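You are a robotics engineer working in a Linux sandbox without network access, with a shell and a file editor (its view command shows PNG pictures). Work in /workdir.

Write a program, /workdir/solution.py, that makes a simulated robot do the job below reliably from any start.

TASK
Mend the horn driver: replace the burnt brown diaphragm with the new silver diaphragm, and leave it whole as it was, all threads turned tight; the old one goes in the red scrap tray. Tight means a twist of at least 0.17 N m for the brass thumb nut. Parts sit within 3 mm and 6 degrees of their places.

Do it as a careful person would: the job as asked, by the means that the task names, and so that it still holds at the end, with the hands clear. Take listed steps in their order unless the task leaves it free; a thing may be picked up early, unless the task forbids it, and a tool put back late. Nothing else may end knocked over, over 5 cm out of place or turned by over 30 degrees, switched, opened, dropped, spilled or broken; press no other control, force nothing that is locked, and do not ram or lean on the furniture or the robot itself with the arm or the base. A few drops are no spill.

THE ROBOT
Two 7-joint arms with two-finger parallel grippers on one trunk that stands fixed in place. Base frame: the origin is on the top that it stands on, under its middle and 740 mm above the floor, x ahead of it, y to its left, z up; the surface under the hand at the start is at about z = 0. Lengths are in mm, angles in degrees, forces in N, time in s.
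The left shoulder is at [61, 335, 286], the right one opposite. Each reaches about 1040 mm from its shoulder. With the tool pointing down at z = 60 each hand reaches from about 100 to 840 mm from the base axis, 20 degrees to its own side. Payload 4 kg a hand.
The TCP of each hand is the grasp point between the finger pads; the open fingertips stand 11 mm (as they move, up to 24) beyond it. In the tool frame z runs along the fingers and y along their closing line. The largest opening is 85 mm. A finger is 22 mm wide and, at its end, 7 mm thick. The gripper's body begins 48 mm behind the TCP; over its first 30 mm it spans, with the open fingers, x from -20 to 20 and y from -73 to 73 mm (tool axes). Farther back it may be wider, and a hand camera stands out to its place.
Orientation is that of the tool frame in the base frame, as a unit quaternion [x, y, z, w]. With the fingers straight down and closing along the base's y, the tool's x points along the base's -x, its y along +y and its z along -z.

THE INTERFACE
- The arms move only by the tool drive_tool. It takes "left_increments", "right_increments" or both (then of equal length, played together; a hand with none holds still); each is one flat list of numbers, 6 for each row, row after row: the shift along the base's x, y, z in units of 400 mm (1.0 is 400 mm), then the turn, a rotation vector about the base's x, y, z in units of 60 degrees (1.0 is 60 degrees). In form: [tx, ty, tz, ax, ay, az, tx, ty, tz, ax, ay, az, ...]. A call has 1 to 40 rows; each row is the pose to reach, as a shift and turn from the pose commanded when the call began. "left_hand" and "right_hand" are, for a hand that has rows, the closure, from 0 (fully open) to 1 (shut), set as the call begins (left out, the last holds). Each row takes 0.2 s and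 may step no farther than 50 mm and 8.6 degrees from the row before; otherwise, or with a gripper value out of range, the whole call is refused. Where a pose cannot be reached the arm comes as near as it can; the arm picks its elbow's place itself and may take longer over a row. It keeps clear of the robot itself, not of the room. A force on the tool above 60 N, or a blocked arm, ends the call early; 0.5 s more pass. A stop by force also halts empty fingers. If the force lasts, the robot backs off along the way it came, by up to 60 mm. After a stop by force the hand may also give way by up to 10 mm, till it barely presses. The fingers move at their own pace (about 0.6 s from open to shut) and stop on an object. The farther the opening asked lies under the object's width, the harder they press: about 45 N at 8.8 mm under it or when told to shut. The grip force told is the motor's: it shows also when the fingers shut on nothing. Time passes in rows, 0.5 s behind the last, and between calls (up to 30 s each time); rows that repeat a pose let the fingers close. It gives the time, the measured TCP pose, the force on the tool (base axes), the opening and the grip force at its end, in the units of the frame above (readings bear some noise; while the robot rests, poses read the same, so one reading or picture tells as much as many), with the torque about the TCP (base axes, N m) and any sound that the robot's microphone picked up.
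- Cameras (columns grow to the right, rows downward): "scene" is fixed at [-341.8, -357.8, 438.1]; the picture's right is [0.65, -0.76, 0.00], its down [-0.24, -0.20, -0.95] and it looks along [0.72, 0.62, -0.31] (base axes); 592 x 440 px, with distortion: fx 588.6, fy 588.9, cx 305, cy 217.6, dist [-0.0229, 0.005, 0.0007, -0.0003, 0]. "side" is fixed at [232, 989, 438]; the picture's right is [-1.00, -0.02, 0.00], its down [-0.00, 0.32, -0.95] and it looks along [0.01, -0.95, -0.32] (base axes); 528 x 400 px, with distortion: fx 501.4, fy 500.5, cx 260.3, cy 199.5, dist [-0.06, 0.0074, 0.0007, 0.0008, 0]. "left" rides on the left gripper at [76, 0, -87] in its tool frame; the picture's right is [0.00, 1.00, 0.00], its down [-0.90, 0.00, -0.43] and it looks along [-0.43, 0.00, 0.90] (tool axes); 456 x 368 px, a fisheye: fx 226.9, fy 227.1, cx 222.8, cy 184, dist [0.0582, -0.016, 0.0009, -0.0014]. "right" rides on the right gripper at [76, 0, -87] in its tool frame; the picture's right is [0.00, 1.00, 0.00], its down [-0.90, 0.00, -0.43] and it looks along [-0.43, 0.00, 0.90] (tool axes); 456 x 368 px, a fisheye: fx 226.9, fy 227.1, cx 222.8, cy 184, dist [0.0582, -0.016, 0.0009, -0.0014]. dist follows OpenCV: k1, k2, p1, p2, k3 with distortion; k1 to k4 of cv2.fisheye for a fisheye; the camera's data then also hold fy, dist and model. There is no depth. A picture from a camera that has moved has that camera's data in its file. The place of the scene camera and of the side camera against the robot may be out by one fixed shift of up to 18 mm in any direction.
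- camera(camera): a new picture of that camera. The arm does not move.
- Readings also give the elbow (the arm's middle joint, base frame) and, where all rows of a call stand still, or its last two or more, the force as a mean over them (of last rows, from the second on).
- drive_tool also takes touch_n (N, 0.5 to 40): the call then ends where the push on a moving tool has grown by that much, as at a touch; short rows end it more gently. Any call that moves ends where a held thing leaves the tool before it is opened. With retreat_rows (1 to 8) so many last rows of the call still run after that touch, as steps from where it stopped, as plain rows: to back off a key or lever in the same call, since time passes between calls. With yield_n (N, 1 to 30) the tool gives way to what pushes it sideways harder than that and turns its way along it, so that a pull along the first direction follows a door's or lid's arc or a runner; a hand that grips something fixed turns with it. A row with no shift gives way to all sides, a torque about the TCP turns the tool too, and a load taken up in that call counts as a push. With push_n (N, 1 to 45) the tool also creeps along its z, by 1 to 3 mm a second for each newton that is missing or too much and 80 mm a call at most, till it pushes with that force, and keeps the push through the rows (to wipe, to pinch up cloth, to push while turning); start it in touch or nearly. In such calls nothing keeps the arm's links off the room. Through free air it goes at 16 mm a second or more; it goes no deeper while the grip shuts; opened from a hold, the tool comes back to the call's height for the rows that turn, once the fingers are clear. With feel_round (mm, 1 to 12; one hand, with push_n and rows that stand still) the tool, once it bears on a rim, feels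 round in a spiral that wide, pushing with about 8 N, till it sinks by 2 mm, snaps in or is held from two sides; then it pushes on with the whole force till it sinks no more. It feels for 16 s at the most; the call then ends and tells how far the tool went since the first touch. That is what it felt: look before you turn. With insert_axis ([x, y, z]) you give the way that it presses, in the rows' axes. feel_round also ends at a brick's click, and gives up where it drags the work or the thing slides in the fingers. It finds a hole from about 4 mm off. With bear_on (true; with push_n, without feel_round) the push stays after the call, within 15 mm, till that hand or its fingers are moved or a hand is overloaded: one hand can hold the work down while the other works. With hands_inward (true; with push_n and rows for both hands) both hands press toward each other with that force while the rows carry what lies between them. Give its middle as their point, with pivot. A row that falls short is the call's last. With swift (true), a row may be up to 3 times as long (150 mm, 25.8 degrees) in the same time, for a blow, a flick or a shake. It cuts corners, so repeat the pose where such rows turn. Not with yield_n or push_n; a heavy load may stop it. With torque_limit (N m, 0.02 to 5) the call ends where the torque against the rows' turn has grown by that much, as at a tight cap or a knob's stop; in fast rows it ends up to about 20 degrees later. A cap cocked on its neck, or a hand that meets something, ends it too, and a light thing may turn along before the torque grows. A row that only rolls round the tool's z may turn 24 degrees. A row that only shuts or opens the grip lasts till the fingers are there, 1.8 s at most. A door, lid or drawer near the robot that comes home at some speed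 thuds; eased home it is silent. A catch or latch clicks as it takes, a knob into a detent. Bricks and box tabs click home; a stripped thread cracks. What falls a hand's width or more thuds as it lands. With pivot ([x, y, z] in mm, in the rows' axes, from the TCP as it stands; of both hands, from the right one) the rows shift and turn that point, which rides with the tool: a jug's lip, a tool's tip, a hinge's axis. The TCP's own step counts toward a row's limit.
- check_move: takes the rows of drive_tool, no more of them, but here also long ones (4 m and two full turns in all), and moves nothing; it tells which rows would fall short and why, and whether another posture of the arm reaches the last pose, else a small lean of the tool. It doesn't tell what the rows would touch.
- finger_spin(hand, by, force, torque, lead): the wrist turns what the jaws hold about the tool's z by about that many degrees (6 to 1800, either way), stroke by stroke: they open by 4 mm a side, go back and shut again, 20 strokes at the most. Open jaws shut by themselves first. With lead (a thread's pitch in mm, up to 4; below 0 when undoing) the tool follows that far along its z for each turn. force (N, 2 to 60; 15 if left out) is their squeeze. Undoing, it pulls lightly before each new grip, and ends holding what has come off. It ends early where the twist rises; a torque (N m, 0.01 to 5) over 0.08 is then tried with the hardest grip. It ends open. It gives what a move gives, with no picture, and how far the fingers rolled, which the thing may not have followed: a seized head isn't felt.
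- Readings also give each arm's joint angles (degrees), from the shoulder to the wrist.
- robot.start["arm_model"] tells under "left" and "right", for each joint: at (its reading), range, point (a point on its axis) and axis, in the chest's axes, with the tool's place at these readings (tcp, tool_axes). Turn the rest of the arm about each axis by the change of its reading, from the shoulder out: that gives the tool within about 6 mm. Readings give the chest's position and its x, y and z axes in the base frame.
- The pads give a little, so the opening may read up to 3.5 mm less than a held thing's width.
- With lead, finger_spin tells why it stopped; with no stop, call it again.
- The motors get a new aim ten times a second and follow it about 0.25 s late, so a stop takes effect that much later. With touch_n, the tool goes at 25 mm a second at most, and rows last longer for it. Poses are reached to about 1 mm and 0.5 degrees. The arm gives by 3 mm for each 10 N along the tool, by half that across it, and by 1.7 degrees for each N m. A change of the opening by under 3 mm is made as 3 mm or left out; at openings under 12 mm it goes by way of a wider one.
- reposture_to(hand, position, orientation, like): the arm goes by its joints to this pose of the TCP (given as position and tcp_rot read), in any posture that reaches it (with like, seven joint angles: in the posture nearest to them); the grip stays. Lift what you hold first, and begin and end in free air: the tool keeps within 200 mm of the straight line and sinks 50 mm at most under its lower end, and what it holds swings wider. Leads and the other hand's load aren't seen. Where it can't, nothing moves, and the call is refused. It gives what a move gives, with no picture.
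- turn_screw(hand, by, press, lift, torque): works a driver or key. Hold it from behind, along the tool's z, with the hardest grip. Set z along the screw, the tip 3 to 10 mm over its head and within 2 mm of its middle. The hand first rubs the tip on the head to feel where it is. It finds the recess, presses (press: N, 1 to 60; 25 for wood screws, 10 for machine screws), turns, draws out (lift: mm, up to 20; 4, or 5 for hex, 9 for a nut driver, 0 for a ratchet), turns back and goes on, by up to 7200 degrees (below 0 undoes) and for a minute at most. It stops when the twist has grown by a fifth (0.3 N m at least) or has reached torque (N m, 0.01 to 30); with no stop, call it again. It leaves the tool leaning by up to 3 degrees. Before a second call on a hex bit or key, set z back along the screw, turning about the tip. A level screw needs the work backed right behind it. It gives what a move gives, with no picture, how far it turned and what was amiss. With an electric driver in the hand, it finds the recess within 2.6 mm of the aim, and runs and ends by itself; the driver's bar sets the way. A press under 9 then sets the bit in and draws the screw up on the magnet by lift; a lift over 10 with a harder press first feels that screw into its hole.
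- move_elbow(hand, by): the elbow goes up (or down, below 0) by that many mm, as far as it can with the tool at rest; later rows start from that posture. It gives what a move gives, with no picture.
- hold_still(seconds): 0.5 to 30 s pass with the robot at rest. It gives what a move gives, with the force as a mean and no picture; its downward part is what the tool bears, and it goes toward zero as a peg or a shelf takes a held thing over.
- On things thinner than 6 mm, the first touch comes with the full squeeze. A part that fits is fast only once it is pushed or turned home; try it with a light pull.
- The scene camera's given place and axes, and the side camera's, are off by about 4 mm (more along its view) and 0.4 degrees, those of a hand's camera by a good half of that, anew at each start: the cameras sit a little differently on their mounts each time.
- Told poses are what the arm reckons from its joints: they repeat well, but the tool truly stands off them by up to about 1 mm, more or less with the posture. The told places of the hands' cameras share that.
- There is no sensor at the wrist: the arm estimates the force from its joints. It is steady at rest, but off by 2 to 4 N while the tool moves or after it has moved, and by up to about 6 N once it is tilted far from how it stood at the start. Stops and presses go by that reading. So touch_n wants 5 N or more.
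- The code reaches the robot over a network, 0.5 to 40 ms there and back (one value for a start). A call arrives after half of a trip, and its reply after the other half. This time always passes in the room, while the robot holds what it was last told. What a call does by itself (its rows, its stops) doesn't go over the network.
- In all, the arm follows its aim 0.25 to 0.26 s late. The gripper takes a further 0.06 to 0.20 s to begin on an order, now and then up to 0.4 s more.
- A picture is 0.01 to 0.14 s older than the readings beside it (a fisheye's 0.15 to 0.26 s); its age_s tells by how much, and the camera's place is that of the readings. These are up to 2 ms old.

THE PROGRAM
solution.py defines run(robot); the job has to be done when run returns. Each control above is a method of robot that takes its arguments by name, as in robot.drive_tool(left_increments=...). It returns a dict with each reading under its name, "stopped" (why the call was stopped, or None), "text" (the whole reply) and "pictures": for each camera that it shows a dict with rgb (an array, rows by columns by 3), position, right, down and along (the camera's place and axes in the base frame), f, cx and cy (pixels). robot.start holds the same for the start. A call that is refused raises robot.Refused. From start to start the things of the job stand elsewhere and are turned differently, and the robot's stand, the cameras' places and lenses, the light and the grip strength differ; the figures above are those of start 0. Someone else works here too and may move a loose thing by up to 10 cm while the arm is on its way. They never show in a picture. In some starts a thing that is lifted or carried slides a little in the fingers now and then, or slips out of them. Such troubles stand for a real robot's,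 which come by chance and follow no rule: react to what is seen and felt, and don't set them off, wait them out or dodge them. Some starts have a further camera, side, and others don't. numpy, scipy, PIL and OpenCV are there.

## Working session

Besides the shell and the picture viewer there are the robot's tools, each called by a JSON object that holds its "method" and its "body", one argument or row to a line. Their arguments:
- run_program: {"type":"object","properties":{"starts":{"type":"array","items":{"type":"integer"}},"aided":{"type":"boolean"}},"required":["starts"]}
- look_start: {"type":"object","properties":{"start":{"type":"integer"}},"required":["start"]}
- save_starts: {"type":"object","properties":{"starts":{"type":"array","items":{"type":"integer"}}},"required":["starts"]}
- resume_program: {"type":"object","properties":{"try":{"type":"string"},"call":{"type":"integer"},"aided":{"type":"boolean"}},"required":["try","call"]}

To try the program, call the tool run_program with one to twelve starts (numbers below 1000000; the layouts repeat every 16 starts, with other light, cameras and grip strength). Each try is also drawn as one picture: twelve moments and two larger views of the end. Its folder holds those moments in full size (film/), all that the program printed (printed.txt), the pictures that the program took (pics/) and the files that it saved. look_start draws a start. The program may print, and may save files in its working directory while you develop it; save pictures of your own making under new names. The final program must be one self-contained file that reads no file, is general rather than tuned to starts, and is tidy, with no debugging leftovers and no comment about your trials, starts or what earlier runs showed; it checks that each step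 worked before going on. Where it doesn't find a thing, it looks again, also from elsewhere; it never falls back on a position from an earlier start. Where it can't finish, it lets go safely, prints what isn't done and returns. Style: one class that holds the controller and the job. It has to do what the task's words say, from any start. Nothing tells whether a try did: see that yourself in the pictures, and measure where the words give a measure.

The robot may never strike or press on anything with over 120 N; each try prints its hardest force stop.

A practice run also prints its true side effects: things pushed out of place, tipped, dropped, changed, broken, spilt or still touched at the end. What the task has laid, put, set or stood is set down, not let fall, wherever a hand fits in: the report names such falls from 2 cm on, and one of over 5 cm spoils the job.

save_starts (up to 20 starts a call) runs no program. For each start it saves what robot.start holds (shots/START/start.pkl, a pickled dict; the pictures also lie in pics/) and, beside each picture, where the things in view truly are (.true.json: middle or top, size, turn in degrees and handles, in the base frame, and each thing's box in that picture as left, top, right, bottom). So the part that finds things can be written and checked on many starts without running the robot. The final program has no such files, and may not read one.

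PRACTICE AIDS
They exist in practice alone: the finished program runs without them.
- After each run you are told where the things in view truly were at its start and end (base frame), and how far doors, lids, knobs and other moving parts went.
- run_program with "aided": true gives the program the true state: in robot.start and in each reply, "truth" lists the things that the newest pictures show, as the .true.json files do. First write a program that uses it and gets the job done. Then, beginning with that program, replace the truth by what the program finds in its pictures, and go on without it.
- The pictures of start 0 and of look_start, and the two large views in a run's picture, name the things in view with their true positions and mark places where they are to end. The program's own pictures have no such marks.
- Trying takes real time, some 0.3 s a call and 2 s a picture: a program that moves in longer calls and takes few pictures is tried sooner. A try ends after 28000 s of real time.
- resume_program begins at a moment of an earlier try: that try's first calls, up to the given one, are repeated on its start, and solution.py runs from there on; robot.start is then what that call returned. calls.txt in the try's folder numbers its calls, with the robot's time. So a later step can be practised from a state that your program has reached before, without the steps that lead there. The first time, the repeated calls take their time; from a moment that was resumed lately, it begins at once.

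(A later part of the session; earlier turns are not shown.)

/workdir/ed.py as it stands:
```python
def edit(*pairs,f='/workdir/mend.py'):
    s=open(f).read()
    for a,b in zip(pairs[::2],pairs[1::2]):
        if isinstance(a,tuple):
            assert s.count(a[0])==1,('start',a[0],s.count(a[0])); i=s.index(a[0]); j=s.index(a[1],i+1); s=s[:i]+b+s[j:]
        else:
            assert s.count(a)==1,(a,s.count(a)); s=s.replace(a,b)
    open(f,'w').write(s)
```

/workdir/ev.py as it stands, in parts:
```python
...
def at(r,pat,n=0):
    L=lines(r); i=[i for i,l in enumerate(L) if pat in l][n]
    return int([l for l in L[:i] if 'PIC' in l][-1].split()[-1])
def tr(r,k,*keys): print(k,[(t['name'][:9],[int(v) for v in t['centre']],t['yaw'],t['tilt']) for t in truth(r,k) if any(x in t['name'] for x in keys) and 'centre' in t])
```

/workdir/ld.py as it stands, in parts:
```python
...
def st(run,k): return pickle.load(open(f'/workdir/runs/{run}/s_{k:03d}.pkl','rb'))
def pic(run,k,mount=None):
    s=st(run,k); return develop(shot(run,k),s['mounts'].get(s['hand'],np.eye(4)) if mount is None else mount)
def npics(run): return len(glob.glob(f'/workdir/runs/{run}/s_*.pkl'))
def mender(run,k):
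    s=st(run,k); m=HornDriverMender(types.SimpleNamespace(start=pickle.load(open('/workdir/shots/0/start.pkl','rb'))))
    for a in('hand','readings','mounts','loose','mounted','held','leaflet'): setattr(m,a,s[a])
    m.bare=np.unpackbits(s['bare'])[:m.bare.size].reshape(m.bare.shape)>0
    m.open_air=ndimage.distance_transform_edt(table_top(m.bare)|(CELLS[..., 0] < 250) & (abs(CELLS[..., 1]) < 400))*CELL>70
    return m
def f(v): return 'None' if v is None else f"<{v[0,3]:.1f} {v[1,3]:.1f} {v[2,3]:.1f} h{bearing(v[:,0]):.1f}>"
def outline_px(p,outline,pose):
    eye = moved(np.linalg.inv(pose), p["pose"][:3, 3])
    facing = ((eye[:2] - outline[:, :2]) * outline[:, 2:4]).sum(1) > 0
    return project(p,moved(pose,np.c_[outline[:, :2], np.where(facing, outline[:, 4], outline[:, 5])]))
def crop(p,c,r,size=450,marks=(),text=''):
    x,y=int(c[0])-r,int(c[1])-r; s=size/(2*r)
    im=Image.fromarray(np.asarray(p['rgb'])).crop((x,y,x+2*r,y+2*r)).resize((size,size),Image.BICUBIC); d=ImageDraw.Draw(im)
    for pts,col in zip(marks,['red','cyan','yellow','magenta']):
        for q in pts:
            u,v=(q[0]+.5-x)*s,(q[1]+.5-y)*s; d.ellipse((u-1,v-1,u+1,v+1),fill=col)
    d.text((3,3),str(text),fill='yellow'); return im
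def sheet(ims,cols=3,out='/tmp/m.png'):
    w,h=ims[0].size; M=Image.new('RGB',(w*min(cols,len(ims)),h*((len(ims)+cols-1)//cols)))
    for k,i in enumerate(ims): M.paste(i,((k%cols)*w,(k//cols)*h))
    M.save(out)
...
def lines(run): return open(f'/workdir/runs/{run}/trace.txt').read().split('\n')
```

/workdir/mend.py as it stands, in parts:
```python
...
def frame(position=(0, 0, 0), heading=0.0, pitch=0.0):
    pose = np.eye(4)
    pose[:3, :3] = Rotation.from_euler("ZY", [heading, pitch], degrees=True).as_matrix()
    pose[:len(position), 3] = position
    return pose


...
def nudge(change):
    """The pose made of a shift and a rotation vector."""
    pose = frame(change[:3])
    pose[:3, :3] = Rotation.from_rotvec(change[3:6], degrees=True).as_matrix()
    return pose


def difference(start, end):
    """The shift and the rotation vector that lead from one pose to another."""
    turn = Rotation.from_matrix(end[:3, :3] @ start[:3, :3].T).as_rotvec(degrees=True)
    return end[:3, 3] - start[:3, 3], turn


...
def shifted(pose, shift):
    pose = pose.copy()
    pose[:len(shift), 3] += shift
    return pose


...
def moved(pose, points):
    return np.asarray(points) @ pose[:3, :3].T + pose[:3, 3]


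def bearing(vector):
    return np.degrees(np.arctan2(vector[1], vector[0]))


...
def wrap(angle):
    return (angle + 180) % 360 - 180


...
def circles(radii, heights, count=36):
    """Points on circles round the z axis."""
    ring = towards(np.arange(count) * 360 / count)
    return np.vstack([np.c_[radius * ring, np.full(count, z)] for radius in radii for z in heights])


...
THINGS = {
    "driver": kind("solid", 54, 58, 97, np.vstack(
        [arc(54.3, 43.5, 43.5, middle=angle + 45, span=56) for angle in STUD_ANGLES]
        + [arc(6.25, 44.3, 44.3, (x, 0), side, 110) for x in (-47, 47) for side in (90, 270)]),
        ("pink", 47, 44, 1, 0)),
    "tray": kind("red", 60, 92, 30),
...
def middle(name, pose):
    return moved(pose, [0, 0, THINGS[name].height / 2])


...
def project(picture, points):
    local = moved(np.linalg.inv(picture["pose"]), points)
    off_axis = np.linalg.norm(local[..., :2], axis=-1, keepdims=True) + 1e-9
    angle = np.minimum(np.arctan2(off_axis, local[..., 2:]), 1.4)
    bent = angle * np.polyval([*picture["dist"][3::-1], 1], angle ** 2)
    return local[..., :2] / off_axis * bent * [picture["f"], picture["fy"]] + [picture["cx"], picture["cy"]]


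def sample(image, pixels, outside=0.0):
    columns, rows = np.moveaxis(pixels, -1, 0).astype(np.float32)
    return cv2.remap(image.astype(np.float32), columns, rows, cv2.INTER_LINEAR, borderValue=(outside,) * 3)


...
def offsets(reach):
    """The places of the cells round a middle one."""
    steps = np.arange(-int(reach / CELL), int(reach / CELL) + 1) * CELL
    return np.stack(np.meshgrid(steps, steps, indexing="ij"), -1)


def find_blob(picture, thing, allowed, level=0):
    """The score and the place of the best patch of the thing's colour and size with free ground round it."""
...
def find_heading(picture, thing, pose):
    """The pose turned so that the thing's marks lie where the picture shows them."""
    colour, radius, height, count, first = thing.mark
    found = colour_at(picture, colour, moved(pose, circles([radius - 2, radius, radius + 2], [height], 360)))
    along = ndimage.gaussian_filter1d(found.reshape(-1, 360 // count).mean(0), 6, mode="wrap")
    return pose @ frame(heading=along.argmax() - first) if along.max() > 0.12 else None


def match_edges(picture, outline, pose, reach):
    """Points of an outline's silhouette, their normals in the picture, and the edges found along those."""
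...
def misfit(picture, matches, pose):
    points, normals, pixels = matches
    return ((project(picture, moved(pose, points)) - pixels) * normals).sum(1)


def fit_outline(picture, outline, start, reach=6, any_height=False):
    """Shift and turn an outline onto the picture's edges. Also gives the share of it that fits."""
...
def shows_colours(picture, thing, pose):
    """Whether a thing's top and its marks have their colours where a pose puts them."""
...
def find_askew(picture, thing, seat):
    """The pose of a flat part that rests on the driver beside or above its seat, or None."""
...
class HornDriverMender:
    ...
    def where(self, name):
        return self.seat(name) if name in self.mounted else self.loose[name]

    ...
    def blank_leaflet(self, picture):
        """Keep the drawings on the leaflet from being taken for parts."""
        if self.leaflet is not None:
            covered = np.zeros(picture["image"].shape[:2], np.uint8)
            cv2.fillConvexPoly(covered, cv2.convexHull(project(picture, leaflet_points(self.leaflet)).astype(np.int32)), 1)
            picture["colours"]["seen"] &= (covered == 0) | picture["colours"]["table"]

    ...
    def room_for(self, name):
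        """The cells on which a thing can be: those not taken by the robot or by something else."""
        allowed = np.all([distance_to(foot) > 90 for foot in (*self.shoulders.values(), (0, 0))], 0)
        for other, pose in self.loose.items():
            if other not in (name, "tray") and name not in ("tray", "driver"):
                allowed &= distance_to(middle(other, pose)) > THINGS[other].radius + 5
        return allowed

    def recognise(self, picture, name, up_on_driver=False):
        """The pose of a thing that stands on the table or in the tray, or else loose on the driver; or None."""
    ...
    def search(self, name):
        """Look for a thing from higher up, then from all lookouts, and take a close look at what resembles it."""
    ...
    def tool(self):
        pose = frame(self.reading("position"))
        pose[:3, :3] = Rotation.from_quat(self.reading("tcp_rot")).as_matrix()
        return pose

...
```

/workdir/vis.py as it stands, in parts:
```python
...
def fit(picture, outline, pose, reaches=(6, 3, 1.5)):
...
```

View /tmp/m.png

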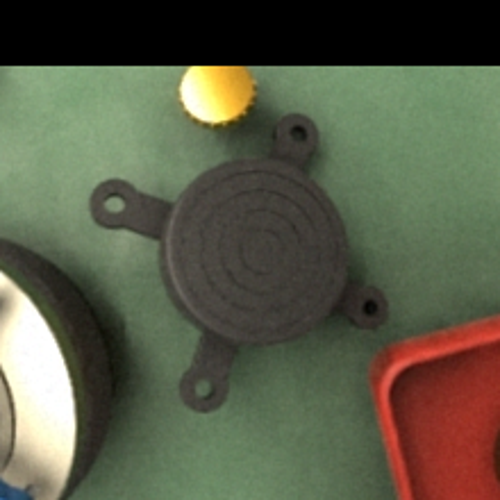

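```bash
cd /workdir; cat > t28.py <<'E'
from ev import *
import re,collections
S=collections.defaultdict(list)
for d in sorted(glob.glob('runs/01[26]_start*')+glob.glob('runs/013_start*')):
    r=d.split('/')[1]; L=lines(r); t0=None; name=None
    for i,l in enumerate(L):
        q=re.search(r'> lift_out \(([^,]+)',l)
        if q:
            name=q[1]; x=[re.search(r' (\d+)s drive <(\S+) (\S+) (\S+)',m) for m in L[i:i+8]]; x=[v for v in x if v]
            if x: t0=[float(v) for v in x[0].groups()]
        if 'held thing left' in l or ('is not in the fingers' in l and 'is not in' not in L[i-1] and 'held thing left' not in L[i-1] and '013' not in r):
            x=[re.search(r' (\d+)s \w+ <(\S+) (\S+) (\S+)',m) for m in L[i-6:i+1]]; x=[float(v) for v in [v for v in x if v][-1].groups()]
            print(r,name,'dt',x[0]-t0[0],'dist',round(np.hypot(x[1]-t0[1],x[2]-t0[2])),'z',t0[3],'->',x[3])
        q=re.search(r'> recognise \(pic, ([^,)]+)',l)
        if q: cur=q[1]
        if '< recognise' in l and '= fit' in L[i-1] and 'nut' not in cur and '016' in r: S[cur].append((float(L[i-1].split()[-1][:-1]),r[-2:]))
for k,v in S.items(): v.sort(); print(k,len(v),v[:7],'median',v[len(v)//2][0])
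r='016_start48'; m=mender(r,93); p=pic(r,93); A=m.tool()@m.held.seen; print(f(m.tool()),f(A),f(fit_outline(p,THINGS['ring'].outline,A)[0]),fit_outline(p,THINGS['ring'].outline,A)[1]); L=lines(r); i=[i for i,l in enumerate(L) if l.endswith('PIC 93')][0]; print(L[i+1]); i=[i for i,l in enumerate(L) if l.endswith('PIC 91')][0]; print(L[i+1])
sheet([crop(p,project(p,A[:3,3]),120,720,[outline_px(p,THINGS['ring'].outline,fit_outline(p,THINGS['ring'].outline,A)[0])])],1)
E
python t28.py
```

```text
012_start21 ring dt 3.0 dist 105 z 32.4 -> 79.5
012_start4 nut 1 dt 1.0 dist 7 z 49.0 -> 80.8
013_start18 nut 1 dt 2.0 dist 80 z 38.7 -> 82.2
013_start18 nut 1 dt 1.0 dist 31 z 38.9 -> 74.5
013_start18 nut 1 dt 3.0 dist 161 z 34.9 -> 89.3
013_start18 nut 1 dt 15.0 dist 319 z 38.4 -> 117.5
013_start8 nut 1 dt 0.0 dist 0 z 49.1 -> 49.1
013_start8 nut 1 dt 0.0 dist 0 z 49.2 -> 49.2
013_start8 nut 1 dt 9.0 dist 313 z 38.7 -> 68.6
016_start48 cover dt 3.0 dist 230 z 32.7 -> 146.5
016_start52 nut 4 dt 5.0 dist 65 z 49.2 -> 148.4
016_start54 cover dt 2.0 dist 147 z 107.5 -> 107.8
016_start54 nut 3 dt 1.0 dist 29 z 48.4 -> 94.1
016_start56 new diaphragm dt 2.0 dist 101 z 32.6 -> 82.3
016_start56 nut 2 dt 1.0 dist 22 z 48.6 -> 81.1
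driver 796 [(0.5, '48'), (0.52, '53'), (0.52, '62'), (0.58, '54'), (0.61, '55'), (0.64, '52'), (0.64, '57')] median 0.98
cover 33 [(0.31, '54'), (0.31, '54'), (0.34, '48'), (0.36, '54'), (0.4, '48'), (0.43, '54'), (0.52, '54')] median 0.78
ring 27 [(0.63, '62'), (0.67, '49'), (0.68, '48'), (0.69, '49'), (0.69, '61'), (0.7, '48'), (0.71, '57')] median 0.81
old diaphragm 22 [(0.61, '57'), (0.62, '59'), (0.64, '55'), (0.64, '56'), (0.66, '49'), (0.69, '48'), (0.72, '51')] median 0.8
new diaphragm 49 [(0.69, '55'), (0.7, '55'), (0.85, '62'), (0.86, '49'), (0.88, '48'), (0.88, '51'), (0.88, '55')] median 0.93
<159.0 61.0 152.4 h64.8> <159.9 60.7 130.5 h-115.3> <160.0 61.2 130.5 h-117.3> 0.30625
   = fit <159.9 60.7 130.5 h-115.3 t0.6> -> (<160.0 61.3 130.5 h-117.2 t0.6>, 0.29)
   = fit <348.5 -201.4 0.0 h-149.9 t0.0> -> (<349.6 -201.8 0.0 h-150.2 t0.0>, 0.66)
```

View /tmp/m.png

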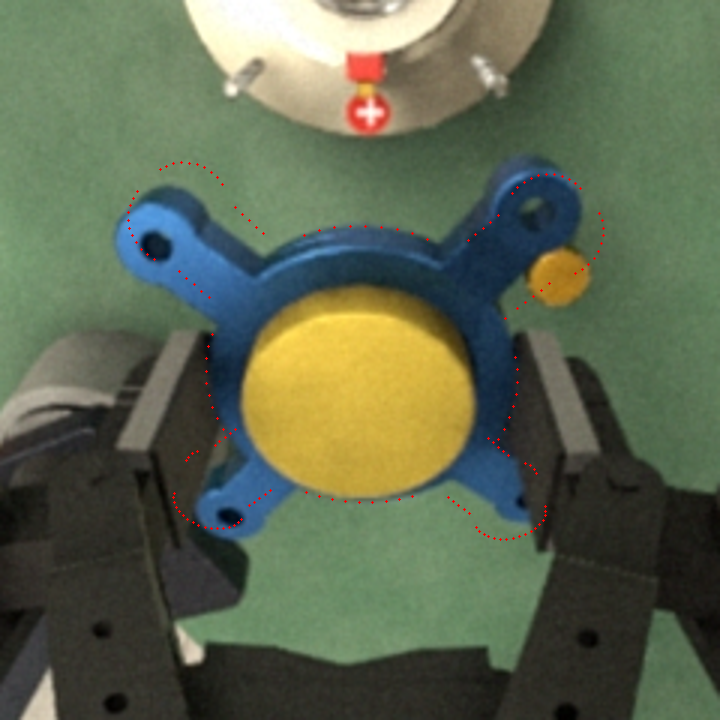

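```bash
cd /workdir; cat > t29.py <<'E'
from ev import *
import re,collections
S=collections.defaultdict(list)
for d in sorted(glob.glob('runs/01[26]_start*')):
    r=d.split('/')[1]; L=lines(r)
    for i,l in enumerate(L):
        q=re.search(r'> lift_out \(([^,]+)',l)
        if q: name=q[1]; k0=int([x for x in L[i:i+5] if 'PIC' in x][0].split()[-1])
        if '> insert' in l:
            j=i
            while j<len(L) and not ('< sight pic' in L[j]) and '! insert' not in L[j]: j+=1
            if j>=len(L) or '! insert' in L[j]: continue
            k=int([x for x in L[j:j+5] if 'PIC' in x][0].split()[-1]); m=mender(r,k); O=THINGS[name].outline
            m0=mender(r,k0); a,s0=fit_outline(pic(r,k0),O,m0.where(name)); A=m.tool()@np.linalg.inv(m0.tool())@a
            b,s1=fit_outline(pic(r,k),O,A); sh,tu=difference(A,b)
            S[name[:3]].append((round(s1/max(s0,.01),2),round(s0,2),round(np.linalg.norm(sh),1),round(np.linalg.norm(tu),1),r[-2:]+':'+str(k)))
for k,v in S.items():
    v=[tuple(x if isinstance(x,str) else float(x) for x in t) for t in v]
    v.sort(); print(k,len(v),v[:5],'| max shift',sorted(x[2] for x in v)[-3:],'turn',sorted(x[3] for x in v)[-4:],'min s0',sorted(x[1] for x in v)[:4])
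r='016_start54'; k=at(r,'cover is not in')
for j in range(k+1,k+5): tr(r,j,'cover','nut')
L=lines(r); ks=[]
for i,l in enumerate(L):
    if '> recognise (pic, cover' in l: ks.append(int([x for x in L[:i] if 'PIC' in x][-1].split()[-1]))
ims=[]
for k in ks[1:4]+ks[-1:]:
    m=mender(r,k); p=pic(r,k); P=m.recognise(p,'cover')
    if P is None: print(k,None); continue
    ims.append(crop(p,project(p,P[:3,3]),90,400,[outline_px(p,THINGS['cover'].outline,P)],f'{k} {fit_outline(p,THINGS["cover"].outline,P)[1]:.2f}'))
sheet(ims,4)
E
timeout 550 python t29.py
```

```text
new 24 [(0.8, 0.66, 0.1, 0.0, '16:86'), (0.83, 0.73, 0.2, 0.1, '49:96'), (0.88, 0.8, 0.2, 0.1, '61:88'), (0.92, 0.54, 0.3, 0.1, '52:87'), (0.92, 0.68, 0.4, 0.1, '21:90')] | max shift [0.6, 0.7, 0.9] turn [0.6, 0.7, 0.9, 1.3] min s0 [0.45, 0.49, 0.5, 0.5]
rin 25 [(0.42, 0.66, 0.6, 1.8, '48:93'), (0.52, 0.51, 0.5, 0.2, '23:101'), (0.68, 0.65, 0.2, 0.1, '30:116'), (0.83, 0.58, 0.1, 0.0, '22:101'), (0.85, 0.73, 0.3, 0.0, '26:101')] | max shift [0.8, 0.8, 0.8] turn [0.5, 0.6, 1.8, 5.0] min s0 [0.42, 0.44, 0.49, 0.51]
cov 20 [(0.85, 0.53, 0.3, 0.0, '59:108'), (0.85, 0.56, 0.3, 0.2, '30:144'), (0.86, 0.57, 0.2, 0.1, '15:129'), (0.87, 0.54, 0.4, 0.0, 't2:150'), (0.89, 0.53, 0.3, 0.1, '16:99')] | max shift [0.5, 0.6, 0.6] turn [0.2, 0.2, 0.2, 0.3] min s0 [0.38, 0.47, 0.47, 0.5]
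nut 73 [(0.8, 0.86, 0.2, 0.0, '52:107'), (0.81, 0.86, 0.2, 7.4, 't2:165'), (0.82, 0.77, 1.3, 11.1, '22:139'), (0.83, 0.94, 0.7, 0.1, '54:166'), (0.85, 0.83, 0.5, 0.0, '22:131')] | max shift [0.8, 1.0, 1.3] turn [22.7, 22.8, 26.8, 28.0] min s0 [0.57, 0.62, 0.69, 0.7]
63 [('black bac', [395, 140, 19], 143.0, 16), ('brass thu', [253, 243, 13], -29.0, 0), ('brass thu', [211, -22, 13], -41.0, 0), ('brass thu', [389, 124, 11], -28.0, 88), ('brass thu', [338, 206, 13], -40.0, 0)]
64 [('black bac', [395, 140, 19], 143.0, 16), ('brass thu', [253, 243, 13], -29.0, 0), ('brass thu', [211, -22, 13], -41.0, 0), ('brass thu', [389, 124, 11], -28.0, 88), ('brass thu', [338, 206, 13], -40.0, 0)]
65 [('black bac', [395, 140, 19], 143.0, 16), ('brass thu', [253, 243, 13], -29.0, 0), ('brass thu', [211, -22, 13], -41.0, 0), ('brass thu', [389, 124, 11], -28.0, 88), ('brass thu', [338, 206, 13], -40.0, 0)]
66 [('black bac', [395, 140, 19], 143.0, 16), ('brass thu', [253, 243, 13], -29.0, 0), ('brass thu', [211, -22, 13], -41.0, 0), ('brass thu', [389, 124, 11], -28.0, 88), ('brass thu', [338, 206, 13], -40.0, 0)]
```

View /tmp/m.png

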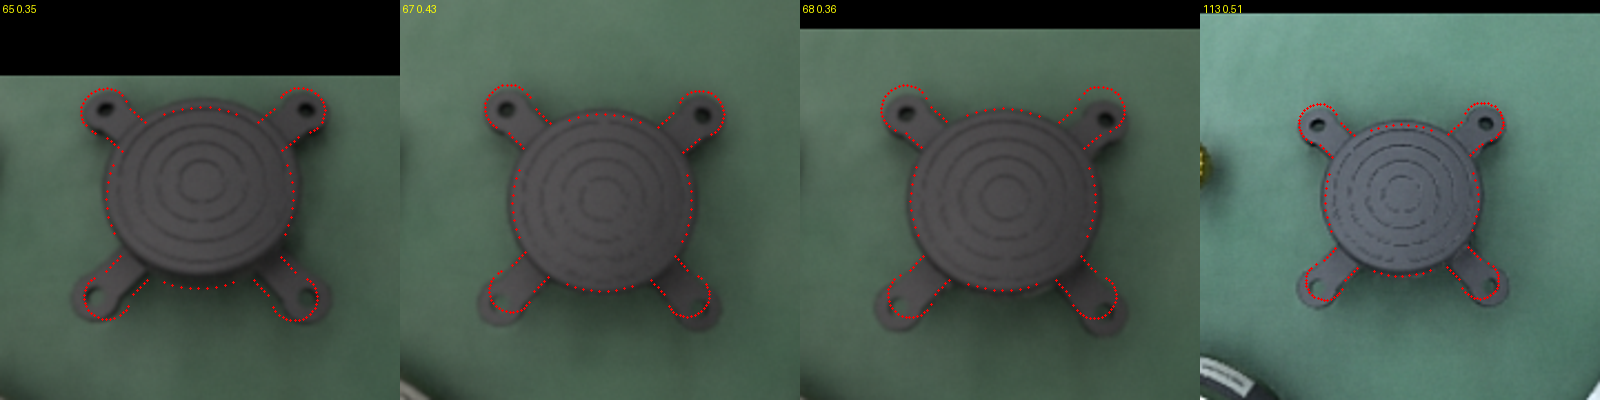

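```bash
cd /workdir; cp mend.py mend_017.py; cat > e.py <<'E'
from ed import edit
edit(('def fit_outline(','def shows_colours'),'''def fit_outline(picture, outline, start, reach=6, freedom=LEVEL):
    """Shift and turn an outline onto the picture's edges. Also gives the share of it that fits."""
    def errors(change):
        return np.r_[misfit(picture, matches, pose @ nudge(change @ freedom)), 0.1 * change]

    fits = []
    for reaches in {(3, 3, 1.5), (reach, 3, 1.5)}:
        pose = start
        for pixels in reaches:
            matches = match_edges(picture, outline, pose, pixels)
            result = least_squares(errors, np.zeros(len(freedom)), loss="cauchy", f_scale=pixels / 5)
            pose = pose @ nudge(result.x @ freedom)
        fits.append((pose, (abs(result.fun[:-len(freedom)]) < 0.7).sum() / len(outline)))
    return max(fits, key=lambda fit: fit[1])


''',('def find_askew(','def fit_mount'),'''def find_askew(picture, thing, below, spread):
    """The pose of a flat part that lies on top of something, somewhere over a pose; or None."""
    edges = np.minimum(cv2.morphologyEx(picture["image"], cv2.MORPH_GRADIENT, np.ones((3, 3))).sum(2), 60)
    tilts = [(0, 0), *circles([14, 28], [0], 8)[:, :2]]
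    guesses = np.array([below @ nudge((0, 0, rise, *tilt, turn)) for rise in range(2, 39, 6) for tilt in tilts
                        for turn in range(-24, 25, 6)])
    shifts = np.pad(offsets(spread).reshape(-1, 2), [(0, 0), (0, 1)])
    scores = np.array([sample(edges, project(picture, moved(guess, thing.outline[:, [0, 1, 5]]) + shifts[:, None])).mean(1)
                       for guess in guesses])
    fits = [fit_outline(picture, thing.outline, shifted(guesses[index], shifts[scores[index].argmax()]), 3, ANY_WAY)
            for index in scores.max(1).argsort()[-80:]]
    pose, share = max(fits, key=lambda fit: fit[1] * shows_colours(picture, thing, fit[0]))
    return pose if share > 0.45 and shows_colours(picture, thing, pose) else None


''','fit_outline(picture, outline, pose, any_height=True)[0]','fit_outline(picture, outline, pose, 6, ANY_HEIGHT)[0]',
'''# ------------------------------------------------------------------------------------------ vision

''','''# ------------------------------------------------------------------------------------------ vision

LEVEL, ANY_HEIGHT, ANY_WAY = np.eye(6)[[0, 1, 5]], np.eye(6)[[0, 1, 2, 5]], np.eye(6)    # how a fit may move a thing


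''')
E
python e.py; grep -n "any_height\|rough" mend.py; cat > t30.py <<'E'
from ev import *
import time
for r,ks in(('016_start54',(65,67,68,113)),('016_start48',(113,114))):
  for k in ks:
    m=mender(r,k); p=pic(r,k); m.blank_leaflet(p); T=THINGS['cover']; s,pl=find_blob(p,T,m.room_for('cover')); P=find_heading(p,T,frame(pl)); t=time.time()
    A=find_askew(p,T,P,12); print(k,round(s,2),f(P),f(A),A is not None and (middle('cover',A),np.degrees(np.arccos(A[2,2])).round(),fit_outline(p,T.outline,A,3)[1]),round(time.time()-t,1)); tr(r,k,'cover')
E
python t30.py
```

```text
489:        see_through = max(colour_at(picture, "table", leaflet_points(pose)).mean() for picture in pictures)
490:        if score.max() - see_through > best_score:
491:            best_score, best_pose = score.max() - see_through, pose
799:        raise RuntimeError(f"the {name} can't be brought to its place")
1034:        rough = self.hand not in self.mounts
1038:            fits = [fit_outline(picture, body, shifted(pose, start), any_height=rough) for start in circles([0, 5], [0], 4)[3:]]
1042:        pose, share = fit_outline(picture, thing.outline, pose, any_height=rough)
65 1.0 <393.3 139.4 0.0 h-37.0> <393.1 137.9 12.5 h-37.1> (array([394.4 , 139.69,  20.2 ]), np.float64(16.0), np.float64(0.69375)) 4.0
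65 [('black bac', [395, 140, 19], 143.0, 16)]
67 1.0 <392.7 137.7 0.0 h-37.0> <393.1 138.6 12.2 h-37.0> (array([394.51, 140.5 ,  19.89]), np.float64(17.0), np.float64(0.69375)) 3.9
67 [('black bac', [395, 140, 19], 143.0, 16)]
68 1.0 <393.2 137.9 0.0 h-37.0> <393.1 138.0 12.6 h-37.0> (array([394.47, 139.79,  20.24]), np.float64(16.0), np.float64(0.71875)) 3.9
68 [('black bac', [395, 140, 19], 143.0, 16)]
113 1.0 <394.7 138.6 0.0 h-37.0> <394.5 138.4 14.1 h-37.0> (array([395.85, 140.29,  21.74]), np.float64(17.0), np.float64(0.775)) 3.9
113 [('black bac', [395, 140, 19], 143.0, 16)]
113 0.94 <308.1 112.3 0.0 h-7.0> <305.2 112.2 14.1 h-6.5> (array([308.07, 111.91,  21.53]), np.float64(21.0), np.float64(0.8)) 3.8
113 [('black bac', [308, 113, 22], -96.0, 21)]
114 0.91 <305.7 112.1 0.0 h-7.0> <305.5 112.3 14.1 h-6.4> (array([308.39, 111.96,  21.54]), np.float64(21.0), np.float64(0.8)) 3.7
114 [('black bac', [308, 113, 22], -96.0, 21)]
```

```bash
cd /workdir; cat > t31.py <<'E'
from ev import *
KEY={'new':'silver','old':'burnt','rin':'ring','cov':'cover','nut':'nut','pad':'pad'}; n=0
for d in sorted(glob.glob('runs/01[26]_start*')):
    r=d.split('/')[1]; prev=None
    for k in range(1,npics(r)):
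        S=st(r,k); S2=st(r,k+1); H=S2['held']
        if H is None or S['hand']!=S2['hand']: continue
        R=[]
        for s in (S,S2):
            P=frame(s['readings'][s['hand']+'_position']); P[:3,:3]=Rotation.from_quat(s['readings'][s['hand']+'_tcp_rot']).as_matrix()
            T=s['truth'] if isinstance(s['truth'],list) else s['truth']['things']
            T=[t for t in T if KEY[H.name[:3]] in t['name'] and np.linalg.norm(t['centre']-P[:3,3])<45]
            if T: R.append((moved(np.linalg.inv(P),T[0]['centre']),T[0]['yaw']-bearing(P[:,0]),T[0]['tilt'],P[2,2]))
        if len(R)<2: continue
        n+=S['held'] is None
        sh,tu,ti=R[1][0]-R[0][0],wrap(R[1][1]-R[0][1]),R[1][2]-R[0][2]
        if abs(R[0][3]-R[1][3])<.02 and (np.linalg.norm(sh)>1.6 or abs(tu)>2 or abs(ti)>2): print(r,k+1,H.name,sh.round(1),round(tu,1),ti)
print(n)
E
timeout 500 python t31.py
```

```text
012_start1 57 nut 4 [ 1.6  0.9 -0.9] 0.0 0
012_start1 231 nut 2 [0.5 1.6 0.1] 0.2 0
012_start1 245 nut 2 [ 1.3  1.2 -0.4] -0.3 0
012_start1 268 nut 4 [-1.5  0.5  0.5] -0.4 0
012_start15 45 nut 2 [-3.  -1.6  1.3] -1.0 -1
012_start15 55 nut 3 [-3.2 -1.1  0.5] 0.9 0
012_start15 65 nut 4 [-3.1 -1.4 -0.3] 2.2 0
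012_start15 76 ring [-1.3  1.1 -0.4] 1.0 0
012_start15 101 ring [ 0.6 -0.1  0.4] -4.3 0
012_start16 68 ring [-0.   0.2  0.4] -6.4 0
012_start2 94 new diaphragm [1.8 0.8 0.2] 0.7 0
012_start21 27 nut 1 [-1.8 -0.7  0.3] 0.5 0
012_start22 138 nut 4 [1.  0.2 2.8] 0.0 0
012_start23 100 ring [-0.7 -0.3  0.9] -4.8 0
012_start25 57 nut 4 [ 1.4 -0.9  0.3] 0.3 0
012_start25 68 ring [ 0.8 -0.2  0.1] 2.8 0
012_start26 55 nut 3 [-0.8 -1.9 -0.3] 0.1 0
012_start26 65 nut 4 [-1.6 -0.7 -0.7] -0.6 0
012_start30 27 nut 1 [ 0.4 -2.1  1.1] -0.0 0
012_start30 37 nut 2 [ 0.7 -2.1 -0.1] 0.6 0
012_start30 47 nut 3 [ 0.3 -1.6  0. ] 0.5 0
012_start30 57 nut 4 [-0.4 -2.5  0. ] -0.0 1
016_start48 37 nut 2 [-0.1 -0.5 -0.2] -2.3 2
016_start48 92 ring [-0.   0.   0.5] 5.2 1
016_start48 94 ring [ 0.7 -0.8 -1.1] 2.6 23
016_start52 27 nut 1 [-2.  -0.3 -0.5] -0.5 0
016_start52 63 cover [-1.2  0.   9.1] -0.4 1
016_start52 114 nut 2 [1.7 0.4 0.7] -0.7 -1
016_start53 55 nut 3 [-0.4  1.6  0. ] 0.0 0
016_start53 117 nut 2 [-1.1  1.8  0.9] 0.5 0
016_start53 125 nut 3 [-1.4  0.9  0.7] -0.5 -1
016_start53 133 nut 4 [-1.3  1.   0.1] -0.2 0
016_start54 116 cover [1.9 1.5 0.8] -0.6 1
016_start54 147 nut 2 [-0.7 -2.5  0.4] -0.2 0
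016_start54 165 nut 3 [ 0.2 -1.7  0.2] 0.7 0
016_start55 27 nut 1 [-1.6  0.8 -0.1] 0.6 1
016_start55 45 nut 2 [-2.5  0.8 -0.5] -0.5 0
016_start55 55 nut 3 [-1.9 -0.1 -0.5] 0.0 0
016_start55 65 nut 4 [-2.1 -0.3 -0.7] -0.0 0
016_start55 94 new diaphragm [1.3 0.4 0.9] 0.3 0
016_start55 122 nut 2 [-1.5 -2.   0.7] -0.4 1
016_start55 130 nut 3 [-1.   1.3  0.3] -0.3 0
016_start57 47 nut 3 [1.3 1.2 0.7] 0.3 1
016_start57 57 nut 4 [ 1.6  0.6 -0.6] -0.5 0
016_start59 27 nut 1 [0.  1.8 0.3] 0.7 1
016_start59 37 nut 2 [ 0.3  1.7 -0. ] -0.5 0
016_start59 47 nut 3 [ 0.1  2.3 -0.5] 0.6 0
016_start61 107 nut 1 [-1.5  0.9  0.2] 0.2 0
016_start62 37 nut 2 [0.7 1.6 0.5] 0.4 1
016_start62 47 nut 3 [ 0.7  1.7 -0.2] -0.0 0
016_start62 57 nut 4 [ 1.3  1.4 -0. ] -0.1 0
342
```

```bash
cd /workdir; python - <<'E'
from ev import *
import re
for d in sorted(glob.glob('runs/01[236]_start*')):
    r=d.split('/')[1]; L=lines(r)
    for i,l in enumerate(L):
        q=re.search(r'> lift_out \(([^,]+)',l)
        if q: name=q[1]
        if 'feel_round' in l:
            g=lambda x:re.search(r'<[^>]*>',x)[0]
            print(r,name,L[i-1].strip(),g(L[i-2]),'->',g(l),'FAIL' if any("doesn't go" in x for x in L[i:i+4]) else 'ok')
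r='016_start52'; m=mender(r,63); A=m.tool()@m.held.seen; x=fit_outline(pic(r,63),THINGS['cover'].outline,A); print(f(A),f(x[0]),x[1])
for r,k in(('016_start48',93),('012_start23',101),('012_start15',102),('012_start30',116)):
    m=mender(r,k); A=m.tool()@m.held.seen; p=pic(r,k); print(f(A),[(f(x[0]),round(x[1],2)) for x in [fit_outline(p,THINGS['ring'].outline,A@frame(heading=h)) for h in(-6,0,6)]]); tr(r,k,'ring')
E
```

```text
012_start1 nut 2 < lower 6.30 <601.9 -148.2 119.0 h45.2 t1.0> -> <600.2 -150.8 113.8 h45.0 t0.5> ok
012_start16 nut 1 < lower 6.60 <206.2 88.8 119.5 h-11.1 t0.3> -> <206.5 87.7 113.5 h-10.9 t0.0> ok
012_start22 nut 4 < lower 9.10 <243.0 152.0 121.7 h128.5 t0.2> -> <243.1 154.6 116.2 h128.6 t0.7> ok
013_start3 nut 1 < lower 6.91 <325.5 77.8 119.7 h-51.0 t0.4> -> <323.4 77.3 114.2 h-50.9 t1.6> ok
016_start48 ring < lower 26.99 <191.7 131.1 102.9 h66.7 t0.4> -> <193.5 127.5 89.6 h68.1 t1.0> FAIL
016_start49 nut 2 < lower 6.60 <601.3 -149.1 119.1 h-2.7 t0.1> -> <601.2 -150.7 114.1 h-2.9 t0.7> ok
016_start54 cover < lower 5.61 <244.3 107.1 93.0 h-135.2 t0.3> -> <244.1 108.8 84.0 h-133.0 t1.6> ok
016_start54 nut 1 < lower 6.30 <197.6 109.2 119.5 h102.3 t0.2> -> <196.7 107.4 114.3 h102.6 t1.2> ok
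<146.0 -115.3 68.1 h-120.6> <145.6 -111.7 68.1 h-121.1> 0.2125
<159.9 60.7 130.5 h-115.3> [('<160.2 61.4 130.5 h-121.9>', np.float64(0.24)), ('<160.0 61.2 130.5 h-117.3>', np.float64(0.31)), ('<160.4 61.2 130.5 h-110.3>', np.float64(0.55))]
93 [('blue clam', [159, 61, 135], -110.0, 1)]
<275.1 47.9 130.9 h-113.9> [('<274.8 48.3 130.9 h-118.9>', np.float64(0.38)), ('<274.8 48.6 130.9 h-118.6>', np.float64(0.38)), ('<275.5 47.9 130.9 h-111.8>', np.float64(0.24))]
101 [('blue clam', [274, 47, 135], -118.0, 0)]
<604.0 -85.4 131.4 h57.3> [('<603.7 -85.6 131.4 h52.4>', np.float64(0.64)), ('<603.7 -85.6 131.4 h52.4>', np.float64(0.63)), ('<604.2 -85.2 131.4 h62.3>', np.float64(0.29))]
102 [('blue clam', [602, -87, 136], 53.0, 0)]
<641.6 -24.1 130.5 h11.9> [('<641.4 -24.0 130.5 h5.9>', np.float64(0.34)), ('<641.4 -24.1 130.5 h11.9>', np.float64(0.44)), ('<642.1 -24.1 130.5 h18.3>', np.float64(0.32))]
116 [('blue clam', [642, -25, 135], 12.0, 0)]
```

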